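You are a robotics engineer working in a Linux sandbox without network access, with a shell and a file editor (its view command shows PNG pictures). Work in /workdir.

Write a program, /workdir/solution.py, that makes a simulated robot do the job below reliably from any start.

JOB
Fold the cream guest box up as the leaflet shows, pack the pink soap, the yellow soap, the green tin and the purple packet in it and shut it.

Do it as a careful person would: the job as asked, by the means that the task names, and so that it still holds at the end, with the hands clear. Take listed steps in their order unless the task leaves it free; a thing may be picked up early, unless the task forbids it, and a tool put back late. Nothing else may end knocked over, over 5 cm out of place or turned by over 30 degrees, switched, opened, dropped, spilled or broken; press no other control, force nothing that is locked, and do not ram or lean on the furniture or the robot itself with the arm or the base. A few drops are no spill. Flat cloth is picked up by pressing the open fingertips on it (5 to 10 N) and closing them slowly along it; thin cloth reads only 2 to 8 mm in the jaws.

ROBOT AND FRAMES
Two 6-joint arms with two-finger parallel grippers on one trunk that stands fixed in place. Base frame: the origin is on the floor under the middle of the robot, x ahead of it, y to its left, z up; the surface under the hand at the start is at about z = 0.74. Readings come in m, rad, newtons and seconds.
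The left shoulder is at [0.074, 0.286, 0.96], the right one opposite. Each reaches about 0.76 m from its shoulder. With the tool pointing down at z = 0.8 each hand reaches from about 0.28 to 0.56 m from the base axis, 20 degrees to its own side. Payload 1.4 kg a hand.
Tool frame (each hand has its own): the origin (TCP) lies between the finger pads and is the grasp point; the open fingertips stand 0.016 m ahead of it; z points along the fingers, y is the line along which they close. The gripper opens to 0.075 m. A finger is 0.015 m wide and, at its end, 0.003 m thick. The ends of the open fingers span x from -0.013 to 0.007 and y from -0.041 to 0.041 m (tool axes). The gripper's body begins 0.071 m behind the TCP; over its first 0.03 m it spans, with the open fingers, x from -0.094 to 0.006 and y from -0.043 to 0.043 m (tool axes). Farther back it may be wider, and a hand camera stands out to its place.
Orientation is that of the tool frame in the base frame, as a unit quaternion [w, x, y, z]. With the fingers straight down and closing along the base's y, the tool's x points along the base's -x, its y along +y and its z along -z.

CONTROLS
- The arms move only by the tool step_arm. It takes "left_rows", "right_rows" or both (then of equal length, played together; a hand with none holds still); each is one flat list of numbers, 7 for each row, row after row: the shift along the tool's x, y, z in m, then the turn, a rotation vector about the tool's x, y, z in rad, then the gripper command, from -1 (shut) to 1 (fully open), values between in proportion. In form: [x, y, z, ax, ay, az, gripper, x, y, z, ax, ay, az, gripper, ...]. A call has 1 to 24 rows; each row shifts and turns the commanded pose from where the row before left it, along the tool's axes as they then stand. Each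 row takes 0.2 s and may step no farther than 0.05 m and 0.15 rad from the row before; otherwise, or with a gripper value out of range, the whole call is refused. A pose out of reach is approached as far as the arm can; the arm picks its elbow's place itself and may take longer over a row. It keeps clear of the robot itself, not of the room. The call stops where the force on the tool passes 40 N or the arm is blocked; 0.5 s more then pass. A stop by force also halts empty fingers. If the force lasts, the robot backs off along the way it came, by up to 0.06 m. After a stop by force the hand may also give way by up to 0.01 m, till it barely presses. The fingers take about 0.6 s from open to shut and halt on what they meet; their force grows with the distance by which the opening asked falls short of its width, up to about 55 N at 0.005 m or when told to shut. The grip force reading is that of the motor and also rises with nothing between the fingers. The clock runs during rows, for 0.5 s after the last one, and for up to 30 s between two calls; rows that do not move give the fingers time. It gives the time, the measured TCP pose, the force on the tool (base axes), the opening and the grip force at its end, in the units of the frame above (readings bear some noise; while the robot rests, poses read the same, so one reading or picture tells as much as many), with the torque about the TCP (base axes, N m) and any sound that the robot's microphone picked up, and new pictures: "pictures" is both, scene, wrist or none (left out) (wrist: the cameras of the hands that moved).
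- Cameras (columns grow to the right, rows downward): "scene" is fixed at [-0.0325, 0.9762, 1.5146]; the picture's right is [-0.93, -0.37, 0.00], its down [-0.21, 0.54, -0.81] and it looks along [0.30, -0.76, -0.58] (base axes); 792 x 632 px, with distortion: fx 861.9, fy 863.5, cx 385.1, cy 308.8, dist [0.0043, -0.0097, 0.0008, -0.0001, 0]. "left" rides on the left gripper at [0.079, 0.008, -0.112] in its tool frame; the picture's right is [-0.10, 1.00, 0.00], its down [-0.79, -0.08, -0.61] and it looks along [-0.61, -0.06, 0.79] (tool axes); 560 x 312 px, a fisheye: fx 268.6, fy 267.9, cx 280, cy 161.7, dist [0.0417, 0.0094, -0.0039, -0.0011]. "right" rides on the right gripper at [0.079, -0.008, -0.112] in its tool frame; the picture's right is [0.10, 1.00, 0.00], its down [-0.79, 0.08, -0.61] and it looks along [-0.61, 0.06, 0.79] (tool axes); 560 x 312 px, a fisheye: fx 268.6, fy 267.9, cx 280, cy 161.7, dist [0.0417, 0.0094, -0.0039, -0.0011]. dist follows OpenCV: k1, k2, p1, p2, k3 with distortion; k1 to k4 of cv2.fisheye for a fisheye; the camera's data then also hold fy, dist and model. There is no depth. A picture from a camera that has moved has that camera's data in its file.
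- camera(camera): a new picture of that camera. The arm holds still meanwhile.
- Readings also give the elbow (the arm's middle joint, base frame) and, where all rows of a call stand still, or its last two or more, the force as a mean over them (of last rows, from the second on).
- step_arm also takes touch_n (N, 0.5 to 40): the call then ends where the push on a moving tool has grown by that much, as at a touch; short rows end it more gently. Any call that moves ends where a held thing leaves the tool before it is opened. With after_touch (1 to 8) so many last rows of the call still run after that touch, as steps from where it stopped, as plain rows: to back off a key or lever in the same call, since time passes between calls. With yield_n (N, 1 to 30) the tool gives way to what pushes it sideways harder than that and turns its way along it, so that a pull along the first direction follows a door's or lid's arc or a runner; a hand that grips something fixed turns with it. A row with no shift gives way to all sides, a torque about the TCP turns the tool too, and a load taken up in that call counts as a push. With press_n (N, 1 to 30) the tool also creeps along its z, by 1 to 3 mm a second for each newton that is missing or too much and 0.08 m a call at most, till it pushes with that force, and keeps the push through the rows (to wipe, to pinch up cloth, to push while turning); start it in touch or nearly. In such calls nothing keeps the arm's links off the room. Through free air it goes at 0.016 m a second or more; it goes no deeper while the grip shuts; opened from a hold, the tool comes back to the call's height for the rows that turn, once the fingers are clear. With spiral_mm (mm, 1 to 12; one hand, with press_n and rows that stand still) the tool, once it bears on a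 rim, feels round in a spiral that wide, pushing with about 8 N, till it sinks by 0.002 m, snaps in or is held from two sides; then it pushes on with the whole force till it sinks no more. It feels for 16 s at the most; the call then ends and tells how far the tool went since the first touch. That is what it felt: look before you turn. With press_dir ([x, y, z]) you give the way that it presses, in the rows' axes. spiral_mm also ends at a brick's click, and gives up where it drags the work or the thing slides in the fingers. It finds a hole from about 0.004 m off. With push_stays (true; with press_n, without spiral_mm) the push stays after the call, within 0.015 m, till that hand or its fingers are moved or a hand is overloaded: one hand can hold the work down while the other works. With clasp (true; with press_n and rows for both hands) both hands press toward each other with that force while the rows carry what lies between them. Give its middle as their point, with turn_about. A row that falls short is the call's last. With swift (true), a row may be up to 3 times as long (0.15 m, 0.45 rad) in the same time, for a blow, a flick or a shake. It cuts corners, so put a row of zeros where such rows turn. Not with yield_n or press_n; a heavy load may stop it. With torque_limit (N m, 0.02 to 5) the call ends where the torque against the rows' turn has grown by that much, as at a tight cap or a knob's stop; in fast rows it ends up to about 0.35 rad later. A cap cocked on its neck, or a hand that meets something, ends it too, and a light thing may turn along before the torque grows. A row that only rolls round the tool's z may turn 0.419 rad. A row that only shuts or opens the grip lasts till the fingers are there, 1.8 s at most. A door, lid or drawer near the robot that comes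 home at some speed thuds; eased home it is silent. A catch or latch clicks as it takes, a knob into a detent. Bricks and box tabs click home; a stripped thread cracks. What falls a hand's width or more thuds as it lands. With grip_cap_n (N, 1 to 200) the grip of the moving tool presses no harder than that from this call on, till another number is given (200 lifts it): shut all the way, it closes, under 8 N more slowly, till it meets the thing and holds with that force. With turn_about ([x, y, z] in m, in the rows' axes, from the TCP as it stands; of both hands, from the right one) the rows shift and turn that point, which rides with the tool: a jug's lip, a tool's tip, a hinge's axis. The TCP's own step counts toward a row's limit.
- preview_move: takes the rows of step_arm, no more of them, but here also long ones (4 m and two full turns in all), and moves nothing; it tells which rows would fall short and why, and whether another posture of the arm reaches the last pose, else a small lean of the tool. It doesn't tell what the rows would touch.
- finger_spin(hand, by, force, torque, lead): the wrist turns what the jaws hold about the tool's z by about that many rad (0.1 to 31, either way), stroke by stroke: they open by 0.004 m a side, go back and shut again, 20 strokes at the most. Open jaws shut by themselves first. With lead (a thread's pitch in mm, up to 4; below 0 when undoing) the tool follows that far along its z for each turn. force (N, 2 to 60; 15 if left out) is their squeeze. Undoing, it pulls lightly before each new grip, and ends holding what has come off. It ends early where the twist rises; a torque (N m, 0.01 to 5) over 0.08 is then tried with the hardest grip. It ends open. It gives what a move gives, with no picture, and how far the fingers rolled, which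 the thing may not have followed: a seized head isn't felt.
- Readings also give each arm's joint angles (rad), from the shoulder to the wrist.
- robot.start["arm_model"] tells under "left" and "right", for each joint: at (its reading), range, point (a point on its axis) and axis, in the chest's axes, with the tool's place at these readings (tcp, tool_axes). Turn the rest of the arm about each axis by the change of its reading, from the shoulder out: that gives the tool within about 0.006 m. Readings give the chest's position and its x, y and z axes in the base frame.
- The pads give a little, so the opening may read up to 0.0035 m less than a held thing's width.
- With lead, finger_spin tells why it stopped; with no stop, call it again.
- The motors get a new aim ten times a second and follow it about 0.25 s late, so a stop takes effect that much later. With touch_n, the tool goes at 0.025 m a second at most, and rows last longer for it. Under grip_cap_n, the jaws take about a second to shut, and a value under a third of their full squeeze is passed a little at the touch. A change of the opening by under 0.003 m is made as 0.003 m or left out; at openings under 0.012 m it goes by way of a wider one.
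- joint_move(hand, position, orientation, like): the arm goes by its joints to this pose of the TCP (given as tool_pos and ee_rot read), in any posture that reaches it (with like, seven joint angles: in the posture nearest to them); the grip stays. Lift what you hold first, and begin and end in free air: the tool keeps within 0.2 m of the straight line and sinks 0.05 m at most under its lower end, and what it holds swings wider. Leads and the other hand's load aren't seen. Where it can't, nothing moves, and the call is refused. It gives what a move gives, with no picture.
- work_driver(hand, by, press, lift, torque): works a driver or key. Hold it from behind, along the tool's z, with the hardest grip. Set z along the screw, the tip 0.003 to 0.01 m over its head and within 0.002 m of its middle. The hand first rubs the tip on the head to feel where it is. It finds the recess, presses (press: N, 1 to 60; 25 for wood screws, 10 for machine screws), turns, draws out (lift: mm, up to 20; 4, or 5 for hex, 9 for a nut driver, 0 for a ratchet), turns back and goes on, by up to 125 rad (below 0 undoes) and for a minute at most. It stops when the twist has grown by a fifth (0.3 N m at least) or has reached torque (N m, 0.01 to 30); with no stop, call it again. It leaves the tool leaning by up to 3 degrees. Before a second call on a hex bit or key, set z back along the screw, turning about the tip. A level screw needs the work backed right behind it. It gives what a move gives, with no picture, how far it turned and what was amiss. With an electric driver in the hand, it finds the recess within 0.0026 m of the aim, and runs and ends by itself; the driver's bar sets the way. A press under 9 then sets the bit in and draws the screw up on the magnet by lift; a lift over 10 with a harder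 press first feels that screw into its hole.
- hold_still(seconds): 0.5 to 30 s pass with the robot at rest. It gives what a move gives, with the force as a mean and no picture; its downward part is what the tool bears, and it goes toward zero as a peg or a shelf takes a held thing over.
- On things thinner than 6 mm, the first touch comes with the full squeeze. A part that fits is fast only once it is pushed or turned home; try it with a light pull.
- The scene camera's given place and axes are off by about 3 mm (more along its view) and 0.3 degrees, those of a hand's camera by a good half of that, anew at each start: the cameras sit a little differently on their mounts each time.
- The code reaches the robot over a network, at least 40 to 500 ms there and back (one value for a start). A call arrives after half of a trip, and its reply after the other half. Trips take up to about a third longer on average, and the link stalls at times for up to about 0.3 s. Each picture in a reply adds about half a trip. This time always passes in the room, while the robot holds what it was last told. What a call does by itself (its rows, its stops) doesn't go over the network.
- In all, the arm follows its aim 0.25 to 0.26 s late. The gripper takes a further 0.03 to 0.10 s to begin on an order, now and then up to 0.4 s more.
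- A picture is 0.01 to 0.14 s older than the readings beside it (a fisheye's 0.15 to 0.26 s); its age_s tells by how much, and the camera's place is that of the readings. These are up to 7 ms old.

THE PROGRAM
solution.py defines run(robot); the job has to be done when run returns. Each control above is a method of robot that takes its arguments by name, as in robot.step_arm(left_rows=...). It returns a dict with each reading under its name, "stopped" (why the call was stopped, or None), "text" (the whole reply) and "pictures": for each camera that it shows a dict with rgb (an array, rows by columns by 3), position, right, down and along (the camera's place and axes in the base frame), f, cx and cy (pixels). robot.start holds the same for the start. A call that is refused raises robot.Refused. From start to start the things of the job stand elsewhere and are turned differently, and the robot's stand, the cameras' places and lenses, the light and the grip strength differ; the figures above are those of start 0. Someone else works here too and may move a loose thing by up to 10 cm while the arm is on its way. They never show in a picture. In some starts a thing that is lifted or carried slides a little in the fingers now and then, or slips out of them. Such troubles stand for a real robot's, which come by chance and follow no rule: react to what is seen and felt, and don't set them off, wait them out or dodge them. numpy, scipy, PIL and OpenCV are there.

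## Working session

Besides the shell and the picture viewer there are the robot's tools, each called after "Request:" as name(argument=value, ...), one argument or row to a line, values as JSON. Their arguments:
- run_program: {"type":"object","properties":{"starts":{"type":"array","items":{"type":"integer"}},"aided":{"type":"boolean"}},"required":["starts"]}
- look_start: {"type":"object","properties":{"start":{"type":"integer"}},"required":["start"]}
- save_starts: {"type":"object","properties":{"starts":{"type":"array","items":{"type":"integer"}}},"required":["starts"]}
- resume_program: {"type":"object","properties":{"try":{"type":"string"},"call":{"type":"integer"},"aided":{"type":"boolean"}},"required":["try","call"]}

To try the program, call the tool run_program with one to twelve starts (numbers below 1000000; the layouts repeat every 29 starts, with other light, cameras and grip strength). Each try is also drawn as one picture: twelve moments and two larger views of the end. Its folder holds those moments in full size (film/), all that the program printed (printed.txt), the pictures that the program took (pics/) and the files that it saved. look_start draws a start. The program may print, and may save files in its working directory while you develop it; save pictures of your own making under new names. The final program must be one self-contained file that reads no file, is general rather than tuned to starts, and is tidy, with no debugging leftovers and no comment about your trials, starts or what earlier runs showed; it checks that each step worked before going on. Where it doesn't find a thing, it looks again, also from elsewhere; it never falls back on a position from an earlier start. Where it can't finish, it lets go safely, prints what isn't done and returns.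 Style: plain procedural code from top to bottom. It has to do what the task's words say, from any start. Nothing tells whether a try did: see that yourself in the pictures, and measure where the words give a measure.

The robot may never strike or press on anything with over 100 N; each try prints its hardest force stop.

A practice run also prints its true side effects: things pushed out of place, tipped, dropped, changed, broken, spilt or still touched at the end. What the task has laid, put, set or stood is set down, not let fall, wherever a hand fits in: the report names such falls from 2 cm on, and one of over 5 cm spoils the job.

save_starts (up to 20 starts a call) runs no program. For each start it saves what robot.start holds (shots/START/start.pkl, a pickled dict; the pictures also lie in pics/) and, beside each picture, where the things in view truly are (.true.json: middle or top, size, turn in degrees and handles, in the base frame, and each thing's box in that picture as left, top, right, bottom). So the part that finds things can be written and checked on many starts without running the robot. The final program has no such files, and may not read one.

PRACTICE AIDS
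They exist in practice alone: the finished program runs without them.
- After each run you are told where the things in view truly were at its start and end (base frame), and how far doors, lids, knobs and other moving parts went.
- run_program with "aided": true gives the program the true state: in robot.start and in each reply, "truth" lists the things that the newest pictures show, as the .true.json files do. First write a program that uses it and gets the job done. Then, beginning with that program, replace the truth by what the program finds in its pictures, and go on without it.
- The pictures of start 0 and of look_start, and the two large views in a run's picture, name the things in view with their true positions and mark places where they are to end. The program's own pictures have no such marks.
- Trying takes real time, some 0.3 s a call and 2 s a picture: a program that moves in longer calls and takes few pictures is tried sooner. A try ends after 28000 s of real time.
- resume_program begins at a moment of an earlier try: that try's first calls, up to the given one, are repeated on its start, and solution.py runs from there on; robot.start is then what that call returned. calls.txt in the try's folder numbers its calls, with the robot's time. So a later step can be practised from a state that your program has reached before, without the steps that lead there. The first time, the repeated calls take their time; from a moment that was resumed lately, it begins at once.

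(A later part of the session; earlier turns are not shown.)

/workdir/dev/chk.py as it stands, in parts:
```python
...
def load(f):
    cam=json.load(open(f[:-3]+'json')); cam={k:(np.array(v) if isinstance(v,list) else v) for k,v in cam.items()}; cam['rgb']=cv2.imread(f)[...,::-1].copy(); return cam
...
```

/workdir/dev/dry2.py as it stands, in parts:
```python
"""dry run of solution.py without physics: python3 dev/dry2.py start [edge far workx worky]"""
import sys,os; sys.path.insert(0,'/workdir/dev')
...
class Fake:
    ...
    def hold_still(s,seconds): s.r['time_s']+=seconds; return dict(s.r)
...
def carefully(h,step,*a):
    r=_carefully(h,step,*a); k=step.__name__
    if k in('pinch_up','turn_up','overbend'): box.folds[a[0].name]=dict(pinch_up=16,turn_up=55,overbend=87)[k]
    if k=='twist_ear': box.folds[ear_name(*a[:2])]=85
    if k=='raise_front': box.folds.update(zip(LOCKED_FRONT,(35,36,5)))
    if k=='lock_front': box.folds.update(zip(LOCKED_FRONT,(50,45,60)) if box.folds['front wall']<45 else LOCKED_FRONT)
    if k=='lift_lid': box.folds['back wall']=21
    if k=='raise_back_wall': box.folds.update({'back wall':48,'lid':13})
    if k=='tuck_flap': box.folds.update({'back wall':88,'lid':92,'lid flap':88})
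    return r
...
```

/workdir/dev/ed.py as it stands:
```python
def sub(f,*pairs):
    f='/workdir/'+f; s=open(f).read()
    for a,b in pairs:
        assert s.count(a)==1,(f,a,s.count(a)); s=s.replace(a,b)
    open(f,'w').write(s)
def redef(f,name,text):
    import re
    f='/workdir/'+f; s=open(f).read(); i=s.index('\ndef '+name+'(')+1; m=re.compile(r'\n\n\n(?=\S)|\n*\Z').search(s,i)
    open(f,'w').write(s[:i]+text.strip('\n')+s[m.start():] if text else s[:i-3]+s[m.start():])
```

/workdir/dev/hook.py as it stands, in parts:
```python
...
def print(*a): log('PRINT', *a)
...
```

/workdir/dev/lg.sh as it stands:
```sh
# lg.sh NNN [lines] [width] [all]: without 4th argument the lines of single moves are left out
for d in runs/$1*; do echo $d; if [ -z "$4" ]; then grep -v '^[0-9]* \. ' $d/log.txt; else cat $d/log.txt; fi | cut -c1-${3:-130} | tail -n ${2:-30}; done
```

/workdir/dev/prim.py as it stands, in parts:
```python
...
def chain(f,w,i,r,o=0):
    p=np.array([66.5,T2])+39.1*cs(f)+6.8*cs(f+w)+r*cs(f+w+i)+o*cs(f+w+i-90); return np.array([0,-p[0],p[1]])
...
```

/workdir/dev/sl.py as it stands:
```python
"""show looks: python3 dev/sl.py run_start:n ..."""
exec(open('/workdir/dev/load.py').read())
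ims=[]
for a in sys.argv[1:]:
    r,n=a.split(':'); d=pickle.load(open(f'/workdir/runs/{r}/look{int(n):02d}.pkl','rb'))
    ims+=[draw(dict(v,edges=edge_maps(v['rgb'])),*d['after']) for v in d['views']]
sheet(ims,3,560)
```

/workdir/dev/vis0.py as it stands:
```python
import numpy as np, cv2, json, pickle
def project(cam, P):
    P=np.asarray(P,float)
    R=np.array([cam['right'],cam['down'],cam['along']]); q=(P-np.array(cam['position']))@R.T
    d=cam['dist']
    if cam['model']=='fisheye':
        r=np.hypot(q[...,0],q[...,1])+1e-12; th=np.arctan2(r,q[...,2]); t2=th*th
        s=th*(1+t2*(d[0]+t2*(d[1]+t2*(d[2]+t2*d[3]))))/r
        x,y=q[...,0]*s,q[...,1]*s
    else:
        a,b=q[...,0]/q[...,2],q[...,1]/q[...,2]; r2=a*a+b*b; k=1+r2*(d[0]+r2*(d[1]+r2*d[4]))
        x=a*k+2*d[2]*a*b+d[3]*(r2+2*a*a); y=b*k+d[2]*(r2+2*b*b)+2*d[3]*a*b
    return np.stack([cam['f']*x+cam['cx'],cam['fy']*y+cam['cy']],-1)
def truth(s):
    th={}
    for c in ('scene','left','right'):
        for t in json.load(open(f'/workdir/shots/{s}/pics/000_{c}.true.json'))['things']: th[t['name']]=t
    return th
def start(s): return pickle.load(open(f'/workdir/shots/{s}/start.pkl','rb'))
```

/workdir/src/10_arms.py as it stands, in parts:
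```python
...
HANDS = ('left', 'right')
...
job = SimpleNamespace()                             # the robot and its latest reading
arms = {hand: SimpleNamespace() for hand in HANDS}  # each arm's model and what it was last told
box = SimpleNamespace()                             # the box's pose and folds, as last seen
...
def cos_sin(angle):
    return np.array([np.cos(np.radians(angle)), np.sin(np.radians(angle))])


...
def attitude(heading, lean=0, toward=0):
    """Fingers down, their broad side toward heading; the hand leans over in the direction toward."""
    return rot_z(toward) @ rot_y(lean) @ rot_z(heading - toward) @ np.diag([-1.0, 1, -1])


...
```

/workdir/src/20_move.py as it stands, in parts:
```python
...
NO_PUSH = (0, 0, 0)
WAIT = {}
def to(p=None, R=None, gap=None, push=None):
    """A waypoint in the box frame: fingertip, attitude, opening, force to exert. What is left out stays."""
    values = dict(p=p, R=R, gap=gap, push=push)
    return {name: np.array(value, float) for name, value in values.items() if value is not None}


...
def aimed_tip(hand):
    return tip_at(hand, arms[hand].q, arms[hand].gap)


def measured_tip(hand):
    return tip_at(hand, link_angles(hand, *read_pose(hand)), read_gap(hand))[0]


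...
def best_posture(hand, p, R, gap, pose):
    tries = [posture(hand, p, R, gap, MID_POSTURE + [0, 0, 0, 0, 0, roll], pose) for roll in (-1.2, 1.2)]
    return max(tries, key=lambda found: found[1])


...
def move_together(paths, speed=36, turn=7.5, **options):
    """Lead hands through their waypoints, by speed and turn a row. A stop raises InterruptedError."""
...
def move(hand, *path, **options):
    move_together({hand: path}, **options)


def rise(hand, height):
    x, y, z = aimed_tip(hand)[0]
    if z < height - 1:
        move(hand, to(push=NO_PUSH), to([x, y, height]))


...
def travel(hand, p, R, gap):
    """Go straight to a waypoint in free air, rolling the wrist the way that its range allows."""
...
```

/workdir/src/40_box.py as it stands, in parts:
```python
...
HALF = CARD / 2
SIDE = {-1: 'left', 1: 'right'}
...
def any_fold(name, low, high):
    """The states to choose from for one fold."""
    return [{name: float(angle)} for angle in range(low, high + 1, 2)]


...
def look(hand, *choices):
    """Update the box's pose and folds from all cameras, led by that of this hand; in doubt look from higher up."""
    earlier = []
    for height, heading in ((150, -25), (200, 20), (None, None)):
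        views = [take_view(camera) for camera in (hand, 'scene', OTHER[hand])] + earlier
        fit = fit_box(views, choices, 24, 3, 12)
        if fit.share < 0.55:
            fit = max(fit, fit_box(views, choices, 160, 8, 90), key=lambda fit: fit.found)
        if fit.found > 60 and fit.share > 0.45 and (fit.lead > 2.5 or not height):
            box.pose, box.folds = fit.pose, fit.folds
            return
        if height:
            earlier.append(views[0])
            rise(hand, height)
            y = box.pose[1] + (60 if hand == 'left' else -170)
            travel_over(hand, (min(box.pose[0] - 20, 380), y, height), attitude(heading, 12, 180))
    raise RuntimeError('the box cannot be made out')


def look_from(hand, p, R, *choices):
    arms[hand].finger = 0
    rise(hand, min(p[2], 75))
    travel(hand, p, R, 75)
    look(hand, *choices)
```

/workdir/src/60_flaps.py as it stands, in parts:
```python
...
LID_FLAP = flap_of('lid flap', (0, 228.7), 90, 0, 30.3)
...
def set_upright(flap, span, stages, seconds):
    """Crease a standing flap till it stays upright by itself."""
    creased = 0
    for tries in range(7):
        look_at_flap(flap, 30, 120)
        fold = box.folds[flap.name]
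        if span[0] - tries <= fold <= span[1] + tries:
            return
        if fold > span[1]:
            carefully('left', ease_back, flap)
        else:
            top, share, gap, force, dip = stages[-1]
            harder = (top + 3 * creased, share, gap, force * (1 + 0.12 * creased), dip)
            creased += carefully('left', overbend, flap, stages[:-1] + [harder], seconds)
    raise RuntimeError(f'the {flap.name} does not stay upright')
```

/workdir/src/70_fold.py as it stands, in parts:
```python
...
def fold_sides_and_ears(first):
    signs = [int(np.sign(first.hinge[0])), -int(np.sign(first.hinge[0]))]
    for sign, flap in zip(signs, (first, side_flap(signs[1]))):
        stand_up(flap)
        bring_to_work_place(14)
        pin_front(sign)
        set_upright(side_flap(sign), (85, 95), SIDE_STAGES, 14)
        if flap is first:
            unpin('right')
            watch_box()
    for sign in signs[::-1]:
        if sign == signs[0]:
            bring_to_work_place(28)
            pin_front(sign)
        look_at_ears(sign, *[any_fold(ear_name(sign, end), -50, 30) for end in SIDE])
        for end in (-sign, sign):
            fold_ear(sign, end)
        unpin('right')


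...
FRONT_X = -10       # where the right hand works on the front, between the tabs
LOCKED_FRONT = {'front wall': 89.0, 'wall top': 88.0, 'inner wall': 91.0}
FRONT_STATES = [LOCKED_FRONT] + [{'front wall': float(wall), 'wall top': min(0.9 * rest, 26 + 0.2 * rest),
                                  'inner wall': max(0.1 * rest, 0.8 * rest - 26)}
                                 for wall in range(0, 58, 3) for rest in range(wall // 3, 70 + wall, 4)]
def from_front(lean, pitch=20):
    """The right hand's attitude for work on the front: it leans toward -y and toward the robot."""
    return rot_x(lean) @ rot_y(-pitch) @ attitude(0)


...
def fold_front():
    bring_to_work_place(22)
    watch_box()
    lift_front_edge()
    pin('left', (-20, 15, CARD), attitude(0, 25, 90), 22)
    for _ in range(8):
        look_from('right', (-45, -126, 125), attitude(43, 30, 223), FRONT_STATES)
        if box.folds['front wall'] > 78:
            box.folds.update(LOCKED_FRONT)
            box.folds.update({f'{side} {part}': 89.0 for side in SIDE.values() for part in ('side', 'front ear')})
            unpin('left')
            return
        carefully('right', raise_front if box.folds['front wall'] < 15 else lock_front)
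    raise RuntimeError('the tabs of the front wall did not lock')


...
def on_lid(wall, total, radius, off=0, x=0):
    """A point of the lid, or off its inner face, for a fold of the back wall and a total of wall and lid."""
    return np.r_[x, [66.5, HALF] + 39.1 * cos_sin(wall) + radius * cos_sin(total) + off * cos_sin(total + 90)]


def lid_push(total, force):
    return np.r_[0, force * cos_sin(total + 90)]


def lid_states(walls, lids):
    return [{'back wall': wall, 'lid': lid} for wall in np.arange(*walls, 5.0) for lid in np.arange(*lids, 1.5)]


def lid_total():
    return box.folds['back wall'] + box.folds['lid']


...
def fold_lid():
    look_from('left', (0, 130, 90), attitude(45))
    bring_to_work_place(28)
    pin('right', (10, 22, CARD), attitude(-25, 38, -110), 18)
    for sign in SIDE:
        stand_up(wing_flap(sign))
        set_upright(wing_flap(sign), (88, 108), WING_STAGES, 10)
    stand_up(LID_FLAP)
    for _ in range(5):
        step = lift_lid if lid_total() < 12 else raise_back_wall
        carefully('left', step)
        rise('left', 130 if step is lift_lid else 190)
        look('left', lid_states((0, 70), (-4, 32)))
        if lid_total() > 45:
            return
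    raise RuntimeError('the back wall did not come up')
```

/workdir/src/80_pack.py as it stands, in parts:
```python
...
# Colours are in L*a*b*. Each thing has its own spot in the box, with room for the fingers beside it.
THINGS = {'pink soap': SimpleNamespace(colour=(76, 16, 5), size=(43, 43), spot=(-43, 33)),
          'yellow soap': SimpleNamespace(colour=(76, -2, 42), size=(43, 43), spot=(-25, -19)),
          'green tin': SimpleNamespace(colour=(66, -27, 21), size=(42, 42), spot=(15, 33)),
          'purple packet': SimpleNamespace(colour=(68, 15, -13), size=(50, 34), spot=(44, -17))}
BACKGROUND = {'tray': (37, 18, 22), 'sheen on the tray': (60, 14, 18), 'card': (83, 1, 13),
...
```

```bash
cd /workdir; sh dev/lg.sh 063 150 130 all | grep -v "catch_up"
```

```text
runs/063_start29
908 MARK pack_things call 526
916 . drag r:20.5,-45.9,3.7 F-0,4,8 g0.0/42 box8,-64,-0 BW=45
920 . drag r:13.4,21.3,4.1 F-2,-2,9 g0.0/42 box5,3,-2 
922 . unpin r:15.1,26.6,11.3 F-1,1,5 g13.8/0 box5,2,-2 
925 . unpin r:7.4,21.6,17.0 F-1,0,-1 g15.9/0 box4,2,-2 
932 LOOK45 370,74,-6 e1.3,1.4,-0.5 344/0.61/99 
932 FIND1 pink -29,-287 e-2,2,16 yaw0(-114) tilt0
939 FIND2 pink -30,-289 e-2,4,16 yaw0(-114) tilt0
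941 FIND3 pink -28,-287 e-4,2,16 yaw0(-114) tilt0
943 . pick_up r:-29.5,-288.2,34.5 F0,-0,1 g64.5/0  LID=10
945 . pick_up r:-29.6,-290.0,9.7 F-1,1,0 g64.5/0  
948 . pick_up r:-31.0,-289.8,8.5 F-0,1,0 g42.4/6  
949 . put_in_bo r:-28.7,-288.1,54.8 F0,0,-1 g42.4/7  
953 . put_in_bo r:-43.2,32.3,53.3 F-2,-2,-0 g42.4/7  
953 LOOK46 369,77,-6 e2.1,-1.3,-0.3 284/0.54/99 273/0.52/99 
966 . put_in_bo r:-43.8,31.8,35.0 F-1,-0,-0 g42.4/7 box2,-1,-0 
968 . put_in_bo r:-43.7,32.3,6.7 F1,0,1 g42.4/7 box2,-1,-0 
969 . put_in_bo r:-44.0,32.6,5.5 F0,-0,-0 g52.4/0 box2,-1,-0 
971 . put_in_bo r:-43.1,25.6,60.5 F-1,-0,-1 g52.4/0 box2,-1,-0 
974 FIND4 pink -45,33 e2,3,14 yaw0(-80) tilt0
976 FIND5 pink -44,34 e2,3,14 yaw0(-80) tilt0
976 FIND6 yell None 
980 FIND7 yell -53,-372 e-1,5,16 yaw0(-114) tilt0
983 FIND8 yell -50,-371 e-4,4,16 yaw0(-114) tilt0
984 . pick_up r:-53.7,-373.0,34.3 F-0,-0,1 g65.1/0 box2,-1,-0 
986 . pick_up r:-54.7,-372.7,8.4 F-1,1,-0 g65.1/0 box2,-1,-0 
990 . pick_up r:-54.7,-371.5,8.4 F-0,-0,-0 g42.1/11 box2,-1,-0 
991 . put_in_bo r:-51.0,-370.4,55.3 F-0,-1,-1 g42.1/11 box2,-1,-0 
995 . put_in_bo r:-23.5,-20.1,53.6 F0,-0,-0 g42.1/11 box2,-1,-0 
995 LOOK47 370,75,-6 e1.4,0.2,-0.3 325/0.58/99 
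998 . put_in_bo r:-24.8,-20.1,35.6 F-0,-0,-0 g42.1/11  
1000 . put_in_bo r:-25.1,-20.2,5.9 F0,-1,-0 g42.1/11  
1002 . put_in_bo r:-24.7,-19.6,6.1 F0,-1,-0 g52.1/0  
1004 . put_in_bo r:-23.5,-27.4,61.1 F-3,-2,-0 g52.1/0  
1007 FIND9 yell -27,-23 e2,4,14 yaw0(-89) tilt0
1009 FIND10 yell -27,-22 e2,3,14 yaw0(-89) tilt0
1009 FIND11 gree 42,-308 e-0,-1,15 yaw0(-114) tilt0
1012 FIND12 gree 43,-314 e-0,5,15 yaw0(-114) tilt0
1015 FIND13 gree 45,-314 e-2,5,15 yaw0(-114) tilt0
1016 . pick_up r:42.3,-313.0,33.1 F0,0,1 g64.0/0  
1018 . pick_up r:43.2,-314.4,9.0 F1,2,0 g64.0/0  
1022 . pick_up r:42.8,-314.1,7.9 F1,1,1 g41.8/7  
1023 . put_in_bo r:44.5,-314.2,54.3 F1,1,-2 g41.8/7  
1027 . put_in_bo r:15.1,32.6,53.3 F3,4,-0 g41.8/6  
1027 LOOK48 372,75,-6 e-1.2,0.5,-0.4 295/0.55/99 
1030 . put_in_bo r:13.5,31.2,34.5 F-2,-2,1 g41.8/7  
1033 . put_in_bo r:15.2,34.0,6.0 F-1,-0,0 g41.8/7  
1035 . put_in_bo r:16.0,34.9,5.7 F-0,0,1 g51.8/0  
1036 . put_in_bo r:14.4,25.1,58.3 F2,4,-1 g51.8/0  
1040 FIND14 gree 12,32 e4,6,13 yaw0(-80) tilt0
1042 FIND15 gree 13,33 e3,5,13 yaw0(-80) tilt0
1042 FIND16 purp 17,-391 e-4,2,16 yaw70(-114) tilt0
1046 FIND17 purp 16,-394 e-2,5,16 yaw65(-114) tilt0
1050 FIND18 purp 16,-393 e-3,4,16 yaw65(-114) tilt0
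1052 . pick_up r:15.6,-391.8,33.4 F1,1,0 g55.9/0  
1054 . pick_up r:16.3,-393.3,8.6 F0,1,1 g55.9/0  
1057 . pick_up r:14.9,-392.8,7.6 F-0,-0,1 g33.2/8  
1058 . put_in_bo r:17.6,-393.8,53.7 F0,1,-2 g33.2/8  
1063 . put_in_bo r:45.4,-17.0,52.2 F1,1,-0 g33.2/8  
1063 LOOK49 371,74,-6 e0.2,0.9,-0.2 357/0.61/99 
1066 . put_in_bo r:45.6,-17.2,35.0 F-0,0,1 g33.2/9  
1069 . put_in_bo r:42.9,-17.8,5.4 F-0,-1,-0 g33.2/8  
1070 . put_in_bo r:42.6,-18.9,4.5 F-0,-1,0 g43.2/0  
1072 . put_in_bo r:45.2,-25.4,58.2 F0,0,-1 g43.2/0  
1076 FIND19 purp 43,-20 e-0,3,14 yaw85(-96) tilt0
1078 FIND20 purp 42,-20 e1,3,14 yaw85(-96) tilt0
1078 MARK shut_lid call 634
1084 . lower_lid r:1.8,-68.7,30.3 F-1,-0,-0 g0.0/40  
1088 . lower_lid l:-2.0,156.6,85.4 F1,2,-0 g75.1/0 box1,3,-0 BW=47
1093 . lower_lid l:0.9,23.8,88.0 F0,5,6 g74.8/0 r:1.7,-65.8,32.0 F0,-2,1 g0.0/40 box1,6,-0 lbe=91 rbe=90 BW=91 LID=46
1094 . lower_lid l:0.9,23.4,87.8 F-0,3,4 g75.1/0 r:0.4,-125.0,50.4 F2,1,-2 g0.0/39 box1,5,-0 lw=77
1095 . lower_lid l:2.0,4.9,86.7 F-1,5,10 g75.1/0 box2,-14,-0 
1103 LOOK50 371,57,-6 e-0.1,2.8,-0.4 298/0.58/1 438/0.71/7  BW=92(91) LID=45(46) fl=56(54)
1109 . tuck_flap r:-0.5,-47.6,127.6 F0,0,0 g0.0/38 box-0,3,-0 
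1110 . tuck_flap r:-0.2,-45.7,121.4 F1,0,1 g0.0/37 box-0,3,-0 fl=56
1113 . together l:2.1,7.3,86.5 F-2,5,10 g74.8/0 r:-0.7,-56.2,78.4 F1,-2,2 g0.0/38 box2,-12,-1 fl=91
1114 . together l:2.0,7.0,86.8 F-1,7,11 g74.8/0 r:-0.9,-52.6,75.2 F-1,-4,-1 g0.0/37 box2,-12,-1 fl=101
1116 . together l:1.7,6.5,87.2 F-1,7,9 g74.8/0 r:-1.0,-38.5,69.8 F-1,-5,-1 g0.0/38 box2,-12,-1 fl=128
1117 . together l:2.3,4.9,86.4 F-1,11,15 g74.8/0 r:0.0,-36.5,65.8 F-1,-5,4 g0.0/37 box2,-13,-1 fl=132
1118 . together l:2.5,4.4,86.5 F-1,11,16 g74.8/0 r:1.3,-36.0,59.4 F-1,-4,3 g0.0/38 box3,-14,-1 
1120 . together l:2.7,3.3,86.3 F-1,12,19 g74.8/0 r:2.5,-37.2,51.3 F-0,-4,2 g0.0/38 box3,-15,-0 
1122 . tuck_flap l:3.0,3.6,86.3 F-2,8,21 g75.1/0 r:0.7,-89.7,58.5 F3,3,-1 g0.0/38 box3,-15,-0 fl=76
1123 . tuck_flap l:3.1,3.3,86.5 F-0,9,25 g74.8/0 box3,-15,-0 
1124 . tuck_flap l:-2.5,11.1,109.3 F-1,1,-1 g75.1/0 box-5,-50,-4 lbe=88 BW=74 LID=31
1144 LOOK51 354,6,-7 e0.0,1.0,-0.5 163/0.28/4 190/0.30/0 216/0.26/6 389/0.52/28  BW=52(50) LID=38(38) fl=88(99)
1173 . lower_lid r:1.6,-69.5,29.6 F-1,-1,-2 g0.0/37  BW=50 LID=38 fl=99
1178 . lower_lid l:0.7,79.1,119.6 F1,-0,7 g75.1/0 box-2,2,1 BW=0 LID=101 fl=106
1182 . lower_lid l:1.4,30.8,82.0 F-0,4,3 g72.4/2 r:1.1,-68.7,29.2 F-0,-2,1 g0.0/37 box-2,3,1 rbe=79 BW=17 LID=85 rw=92 fl=80
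1183 . lower_lid l:1.7,31.5,79.8 F-0,2,4 g72.1/1 r:1.3,-123.6,50.3 F1,1,-0 g0.0/38 box-2,3,1 BW=15 LID=87
1184 . lower_lid l:2.1,16.1,65.2 F-1,2,4 g72.1/2 box-2,-20,1 BW=0 LID=94 fl=78
1196 LOOK52 354,-18,-5 e-4.4,3.9,0.0 156/0.43/1 191/0.37/5 258/0.49/3 256/0.48/3  rbe=89(79) BW=90(0) LID=89(94) rw=85(92) fl=88(7
1209 . tuck_flap r:0.2,-67.9,19.7 F-2,-1,-0 g0.0/43 box-4,4,0 
1211 . tuck_flap r:-0.2,-67.5,17.2 F-1,-2,-0 g0.0/42 box-4,4,0 
1214 . together l:2.8,24.9,61.2 F-1,5,3 g72.4/2 r:-5.9,-69.4,60.9 F0,-3,-2 g0.0/42 box-5,-6,-1 rbe=109 BW=10 LID=97 fl=76
1215 . together l:2.7,24.5,61.1 F-1,6,5 g72.4/2 r:-6.3,-68.4,61.2 F-1,-6,-1 g0.0/42 box-5,-6,-1 lfe=91 rw=93
1216 . together l:2.9,24.5,61.1 F1,7,5 g72.6/2 r:-7.6,-66.1,64.0 F-1,-9,3 g0.0/42 box-6,-5,-2 rbe=120
1218 . together l:2.6,22.0,57.1 F-1,8,8 g72.6/2 r:-8.1,-70.6,51.6 F0,-10,3 g0.0/43 box-5,-6,-2 rbe=101 BW=6 LID=101 rw=96
1219 . together l:2.7,19.8,53.3 F-1,6,6 g72.6/3 r:-8.3,-74.1,40.9 F0,-10,3 g0.0/42 box-5,-6,-2 rbe=96 BW=2 LID=104
1220 . together l:2.0,18.7,50.2 F-2,7,8 g72.6/3 r:-7.4,-73.9,37.4 F-1,-9,6 g0.0/42 box-5,-6,-2 rbe=106 BW=0 LID=106
1222 . tuck_flap l:2.3,17.5,48.3 F-2,3,8 g72.6/3 r:-0.5,-90.1,60.1 F-2,-0,-1 g0.0/42 box-5,-6,-2 lfe=90 rbe=115 LID=108
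1224 . tuck_flap l:2.5,15.1,43.1 F-1,1,9 g72.6/3 box-5,-6,-2 rbe=124 LID=112 rw=102
1225 . tuck_flap l:2.1,11.1,108.3 F1,-1,-1 g72.1/0 box-5,-12,-1 rbe=80 BW=25 LID=72 lw=72
1244 LOOK53 350,-32,-6 e-2.4,2.0,-0.7 321/0.53/0 176/0.30/1 498/0.55/17 492/0.54/8  BW=34 LID=48(63) lw=79(72) rw=85(103) fl=88(75
1267 . lower_lid r:2.0,-68.4,31.5 F-0,-0,0 g0.0/42 box-2,4,0 LID=63
1272 . lower_lid l:0.1,115.4,87.0 F-2,1,0 g75.1/0 box-2,4,0 BW=22
1275 . lower_lid l:0.9,27.3,82.2 F-0,2,0 g74.8/0 r:1.8,-68.3,29.9 F0,-1,0 g0.0/42 box-2,4,0 rbe=151 BW=57 LID=89 rw=116
1276 . lower_lid l:1.0,27.0,82.2 F-0,3,2 g75.1/0 r:2.4,-125.8,48.8 F-1,1,-0 g0.0/42 box-2,4,0 
1278 . lower_lid l:1.4,9.4,69.3 F-1,2,5 g75.1/0 box-3,-5,-1 lbe=86 rbe=159 LID=99
1289 LOOK54 346,-42,-6 e-0.0,4.0,-0.4 164/0.46/3 193/0.37/5 253/0.59/3  rbe=89(159) BW=72(58) LID=91(99) lw=79(23) fl=90(75)
1294 . tuck_flap r:0.7,-68.0,56.1 F-1,-1,1 g0.0/42 box-0,4,-0 lw=23
1295 . tuck_flap r:2.0,-60.2,55.3 F-1,-1,1 g0.0/42 box-0,4,-0 
1297 . together l:2.8,6.9,70.3 F-1,1,3 g74.8/0 r:3.1,-48.7,71.5 F0,1,-0 g0.0/42 box-1,-9,-1 
1298 . together l:2.7,6.7,70.3 F-1,4,3 g74.8/0 r:2.8,-46.2,72.4 F0,-1,-0 g0.0/42 box-1,-9,-0 fl=80
1299 . together l:2.3,6.6,70.3 F-0,4,3 g74.8/0 r:2.4,-40.0,70.2 F-1,-4,0 g0.0/42 box-1,-9,-0 fl=106
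1300 . together l:2.5,5.6,66.9 F-1,5,5 g75.1/0 r:3.4,-38.3,61.2 F-0,-3,1 g0.0/43 box-1,-9,-0 LID=102 lw=17 fl=113
1302 . together l:2.6,3.9,63.2 F-1,4,6 g75.1/0 r:4.4,-38.8,51.4 F-0,-1,1 g0.0/42 box-1,-9,-0 LID=105 lw=6 fl=115
1303 . together l:2.6,2.8,60.7 F-1,4,6 g74.8/0 r:5.0,-39.3,43.2 F-1,-1,1 g0.0/43 box-1,-9,-0 LID=107 lw=-2
1305 . tuck_flap l:3.6,2.7,59.1 F-0,2,8 g75.1/0 r:1.3,-89.0,59.4 F1,1,-0 g0.0/42 box-1,-9,-0 lbe=88 lw=-8 fl=76
1306 . tuck_flap l:3.6,-0.4,56.3 F-0,0,12 g75.1/0 box-1,-9,-0 lbe=93 BW=60 lw=-18
1308 . tuck_flap l:-1.7,5.9,113.8 F-1,0,-1 g75.1/0 box-2,-11,-1 lbe=88 BW=46 LID=88 lw=7
1317 LOOK55 351,-56,-7 e-7.2,2.5,-0.3 277/0.59/0 403/0.55/10 403/0.54/10  BW=89(21) LID=89(63) lw=79(7) rw=85(103) fl=88(76)
1317 PRINT done
1342 END cpu 167 rbe=101 BW=21 LID=63 rw=103
```

```bash
cd /workdir
python3 dev/sl.py 063_start29:50 063_start29:51; ls runs/063_start29/pics | tail -n 60 | head -24 | tr '\n' ' '
```

```text
717_left.json 717_left.png 718_scene.json 718_scene.png 719_right.json 719_right.png 721_left.json 721_left.png 722_scene.json 722_scene.png 723_right.json 723_right.png 734_right.json 734_right.png 735_scene.json 735_scene.png 736_left.json 736_left.png 739_right.json 739_right.png 740_scene.json 740_scene.png 741_left.json 741_left.png 
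```

View /workdir/v/a.jpg

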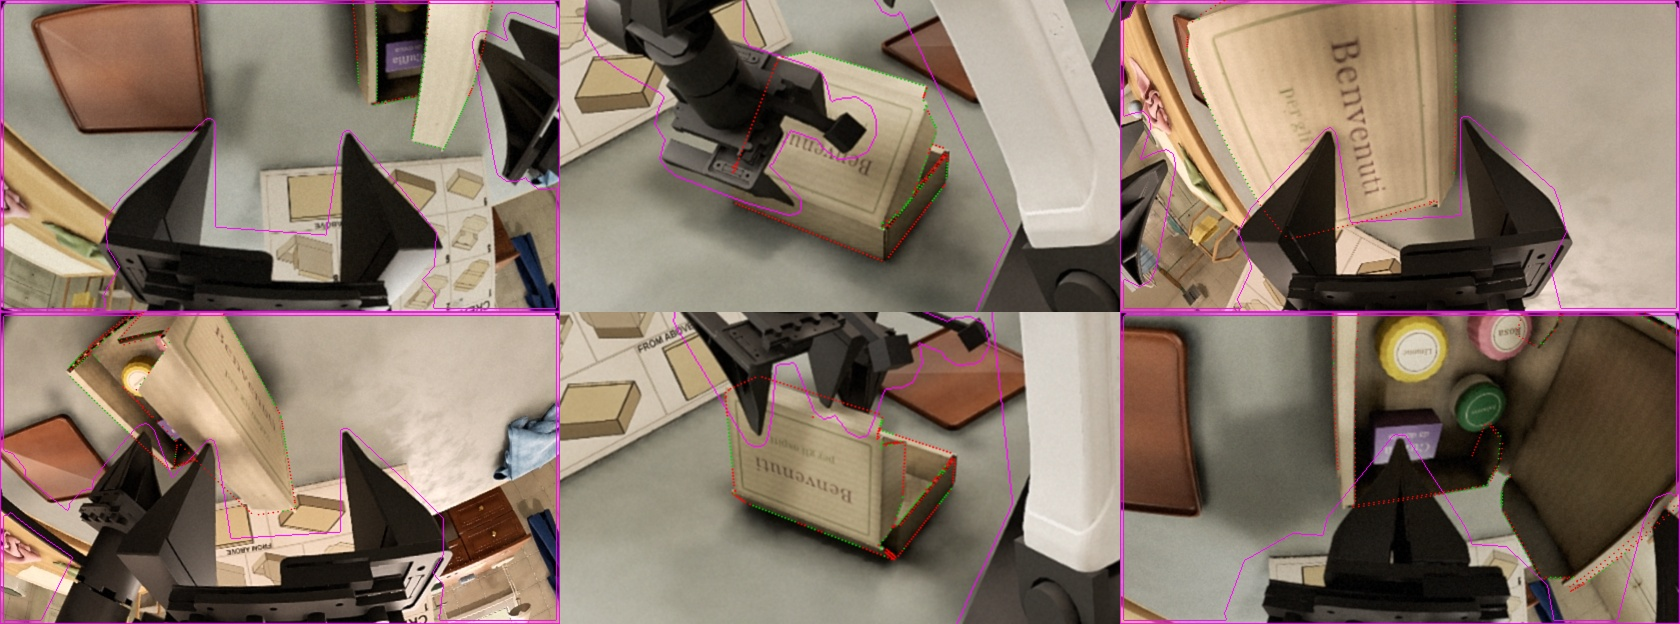

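```bash
cd /workdir; tail -n 24 runs/055*/log.txt | cut -c1-190; export OMP_NUM_THREADS=1 OPENBLAS_NUM_THREADS=1; cat > /tmp/t.py <<'E'
exec(open('/workdir/dev/load.py').read())
a,b,r,d,j=pickle.load(open('runs/063_start29/state_shut_lid.pkl','rb'))
for h in HANDS: vars(arms[h]).update(vars(a[h]))
arms['left'].finger=-1
for p in((0,128,201),(0,124,160),(0,118,97)): print(p,best_posture('left',np.array(p),attitude(0,25,90),74,np.array([354,6,-7.])))
print(np.degrees(arms['left'].chain['limits']).T)
E
python3 /tmp/t.py; ls runs/063_start29/film; awk '$0~/^ *(68[0-9]|69[0-9])/' runs/063_start29/calls.txt | cut -c1-100 | head -20
```

```text
614 low ref=-1.8,5.1,67.1 oth=-1.2,70.6,32.8 g=74.0/0 F=0,-0,2 M=0.0,0.1,-0.0 box=-1,-1 LID=67
622 near ref=-0.7,-69.1,77.5 oth=-0.7,-69.1,77.5 g=0.0/38 F=-1,-1,-0 M=-0.0,0.0,0.0 box=-1,-1 
623 push ref=-0.1,-62.6,74.0 oth=-0.1,-62.6,74.0 g=0.0/38 F=-1,-2,1 M=-0.1,-0.0,0.0 box=-1,3 LID=69 fl=60
625 push ref=-0.2,-54.5,70.2 oth=-0.2,-54.5,70.2 g=0.0/37 F=4,1,1 M=-0.1,0.1,0.1 box=-0,6 BW=88 LID=73 fl=70
626 push ref=-1.2,-47.4,66.6 oth=-1.2,-47.4,66.6 g=0.0/38 F=0,-6,1 M=-0.1,0.1,0.1 box=-0,6 BW=84 LID=77 fl=91
628 dn ref=-1.8,-48.0,57.2 oth=-1.8,-48.0,57.2 g=0.0/38 F=0,-5,0 M=-0.0,0.0,0.0 box=-1,7 LID=81
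628    l ref=-2.8,8.0,58.0 oth=-2.7,76.2,29.6 g=73.8/0 F=1,4,3 M=-0.0,-0.0,-0.0 box=-1,7 
630 dn ref=-2.4,-48.7,47.2 oth=-2.4,-48.7,47.2 g=0.0/39 F=-0,-3,-0 M=-0.1,0.0,0.0 box=-1,8 LID=85
630    l ref=-2.7,6.1,52.8 oth=-2.6,75.9,28.1 g=74.0/0 F=-0,3,3 M=0.1,-0.0,0.0 box=-1,8 
632 dn ref=-2.5,-48.5,40.5 oth=-2.5,-48.5,40.5 g=0.0/38 F=-1,-5,1 M=-0.1,-0.0,-0.0 box=-1,8 BW=86 LID=88
632    l ref=-2.8,5.6,49.0 oth=-2.8,76.3,27.3 g=74.0/0 F=-1,3,3 M=0.1,-0.0,0.0 box=-1,8 
634 free ref=-1.9,-1.8,47.4 oth=-1.1,69.4,27.3 g=74.0/0 F=-1,-1,4 M=-0.0,0.0,0.0 box=-4,-10 fl=89
635 press ref=-2.7,-0.6,39.4 oth=-2.6,71.8,23.5 g=74.1/1 F=-1,-0,5 M=-0.0,-0.1,0.0 box=-4,-7 LID=95 fl=84
637 press ref=-2.4,-0.1,38.2 oth=-2.2,72.5,23.1 g=74.1/1 F=-1,-2,9 M=-0.0,-0.1,0.0 box=-4,-7 
638 press ref=-2.3,0.3,38.5 oth=-2.1,73.0,23.4 g=74.3/2 F=0,-1,15 M=0.0,-0.1,0.0 box=-4,-7 
640 off box [-4 -7  1] -2.0 0 RS=90
642 end box [-4 -7  1] -2.0 0 LS=90
(0, 128, 201) (array([ 0.2,  0.5,  1.5,  1.2,  1.1, -0. ]), np.float64(0.3038180482754427))
(0, 124, 160) (array([ 0.2,  0.5,  1.6,  1.1,  1.1, -0. ]), np.float64(0.4597938310319498))
(0, 118, 97) (array([0.2, 0.6, 1.7, 0.8, 1.1, 0. ]), np.float64(0.6873455977908538))
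[[-148.  -88.    2.  -88.    2. -118.]
 [ 173.  118.  175.   88.  178.  118.]]
00_0s.png
01_58s.png
02_142s.png
03_224s.png
04_448s.png
05_690s.png
06_933s.png
07_995s.png
08_1103s.png
09_1197s.png
10_1309s.png
11_1342s.png
680 1185.7 s camera
681 1185.8 s camera
682 1186.2 s camera
683 1194.9 s step_arm
684 1196.3 s step_arm
685 1196.4 s camera
686 1196.5 s camera
687 1196.9 s camera
688 1209.3 s step_arm
689 1210.7 s step_arm
690 1213.7 s step_arm
691 1214.9 s step_arm
692 1216.1 s step_arm
693 1217.5 s step_arm
694 1218.9 s step_arm
695 1220.1 s step_arm
696 1222.0 s step_arm
697 1223.5 s step_arm
698 1224.9 s step_arm
699 1226.3 s step_arm
```

```bash
cd /workdir; cat > src/85_shut.py <<'E'


# ---------------------------------------------------------------------------------- shutting

TUCK_TOTAL = 155    # of back wall and lid: the flap's edge then hangs just over the front wall


def pushing_lid(wall, total, force, extra=NO_PUSH):
    """The left fingertip on the lid's back, or the finger against its top edge while it leans back."""
    p = on_lid(wall, total, 65, -HALF)
    p[1] = max(p[1], on_lid(wall, total, 124.5)[1]) + 1
    return to(p, attitude(0, min(25, 27 - 0.6 * (total - TUCK_TOTAL)), 90), 74, lid_push(total, force) + extra)


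def lower_lid():
    """Push the lid over from behind, while the right hand backs the box up at its front wall."""
    def pushed(total):
        share = min(1, (total - start) / 45)
        force = share if total - lid < 90 else 2.6
        return pushing_lid(min(90, total - lid - 4 * share), total, force, (0, 0, -0.3 * force))

    lid, start = box.folds['lid'], min(lid_total(), 130)
    arms['right'].finger = 0
    rise('right', 75)
    travel('right', (0, -95, 60), from_front(38), 0)
    move('right', to((0, -78, 32)), WAIT, to((0, -69, 32)), WAIT, speed=10)
    arms['left'].finger = -LID_FLAP.outer_finger
    first = pushed(start)
    top = on_lid(start - lid, start, 150)[2] + 20
    rise('left', top)
    travel('left', (0, first['p'][1] + 50, top), first['R'], 74)
    move('left', to(first['p'] + [0, 40, 0]))
    move('left', first, speed=12)
    way = [pushed(total) for total in np.linspace(start, 137, 11)[1:]]
    backing = [to(push=-point['push'] * [0, 1, 0]) for point in way]
    move_together({'left': way + [WAIT], 'right': backing + [WAIT]}, speed=10)
    move_together({'left': [pushing_lid(90, TUCK_TOTAL, 2.6), WAIT], 'right': [to(push=(0, 1, 0)), WAIT]}, speed=6)
    if measured_tip('left')[2] > 79:
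        raise InterruptedError('a wing does not go in')
    move('right', to(push=NO_PUSH), to((0, -125, 45)))


def tuck_flap():
    """Bend the springy flap in with the right fingertips, and lower it behind the front wall with the lid."""
    def bending(total, fold, force, off=0):
        along, out = (np.r_[0, cos_sin(total + fold - turn)] for turn in (0, 90))
        p = on_lid(box.folds['back wall'], total, 123.1) + 22 * along + (HALF + off) * out
        return to(p + [0, -2, -0.6], from_front(17, 8), 0, (0, force, 0))

    def together(total, fold, force):
        move_together({'left': [pushing_lid(90, total, 2.6, (0, -0.6 * force, -0.1 * force)), WAIT],
                       'right': [bending(total, fold, force), WAIT]}, speed=5)

    move('left', pushing_lid(90, TUCK_TOTAL, 2.6), WAIT, speed=6)
    look_from('right', *FRONT_VIEW, lid_states((80, 95), (54, 84)), any_fold('lid flap', 20, 100))
    total, fold = lid_total(), box.folds['lid flap']
    bent_enough = measured_tip('left')[1] - bending(total, 99, 0)['p'][1]
    travel('right', bending(total, fold, 0, 35)['p'], from_front(17, 8), 0)
    move('right', bending(total, fold, 0, 8), WAIT, speed=15)
    move('right', bending(total, fold, 0), WAIT, speed=4)
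    for force in range(2, 11):
        together(TUCK_TOTAL, min(104, fold + 9 * force), force)
        if (measured_tip('left') - measured_tip('right'))[1] < bent_enough:
            break
    for total in (162, 167, 172):
        together(total, 102, force)
    if measured_tip('left')[2] > 55:
        raise InterruptedError('the lid flap does not go in')
    move_together({'left': [pushing_lid(90, 175, 2.6, (0, 0, -2)), WAIT],
                   'right': [to(aimed_tip('right')[0] + [0, 0, 4], push=NO_PUSH), to((0, -90, 60))]})


def press_lid_home():
    move('left', pushing_lid(90, 183, 7), WAIT, speed=5)
    job.reading = job.robot.hold_still(seconds=15)


def shut_lid():
    for _ in range(3):
        if carefully('right', lower_lid) and any(carefully('right', tuck_flap) for _ in range(3)):
            press_lid_home()
        move('left', to(push=NO_PUSH), to(measured_tip('left') + [0, 125, 110]), speed=15)
        job.reading = job.robot.hold_still(seconds=4)
        look_from('right', *FRONT_VIEW, lid_states((33, 90), (5, 102)), any_fold('lid flap', 40, 110))
        if lid_total() > 174:
            return
    raise RuntimeError('the lid does not stay shut')
E
cat > /tmp/e.py <<'E'
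exec(open('dev/ed.py').read())
sub('src/70_fold.py',("LOCKED_FRONT = {","FRONT_VIEW = (-45, -126, 125), attitude(43, 30, 223)\nLOCKED_FRONT = {"),("look_from('right', (-45, -126, 125), attitude(43, 30, 223), FRONT_STATES)","look_from('right', *FRONT_VIEW, FRONT_STATES)"),("(88, 108), WING","(90, 108), WING"))
sub('src/40_box.py',("""            rise(hand, height)
""","""            height = max(height, aimed_tip(hand)[0][2])
            rise(hand, height)
"""))
sub('src/80_pack.py',("(-43, 33)","(-43, 29)"),("(-25, -19)","(-25, -23)"),("(15, 33)","(15, 29)"),("(44, -17)","(44, -21)"))
sub('src/60_flaps.py',("if span[0] - tries <= fold <= span[1] + tries:","if span[0] - tries / 2 <= fold <= span[1] + tries:"))
sub('src/70_fold.py',("(85, 95), SIDE","(84.5, 95), SIDE"))
sub('dev/dry2.py',("if k=='tuck_flap':","if k=='lower_lid': box.folds.update({'back wall':88,'lid':67})\n    if k=='tuck_flap':"))
E
python3 /tmp/e.py; export OMP_NUM_THREADS=1 OPENBLAS_NUM_THREADS=1; sh dev/mk.sh; python3 dev/dry2.py 0 & python3 dev/dry2.py 19 288 660 375 195 > /tmp/b; wait; cat /tmp/b
```

```text
cal 3 4
35 PLAN 377,99,-10 -> 405,130,-10 left side -90 work 370,145,0
53 PLAN 405,130,-10 -> 405,130,-10 left side -90 work 370,145,0
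1262 PRINT the box is folded, packed and shut
cal 7 10 looks 59 LS:27.0/36 LS:9.375/10 RS:9.0/36 RS:8.75/10 lw:18.0/36 rw:18.0/36
cal 3 4
35 PLAN 505,178,-4 -> 435,190,-4 left side -90 work 375,195,0
54 PLAN 435,190,-4 -> 435,190,-4 left side -90 work 375,195,0
1255 PRINT the box is folded, packed and shut
cal 8 9 looks 59 RS:11.25/36 lw:22.5/36 rw:15.75/36
```

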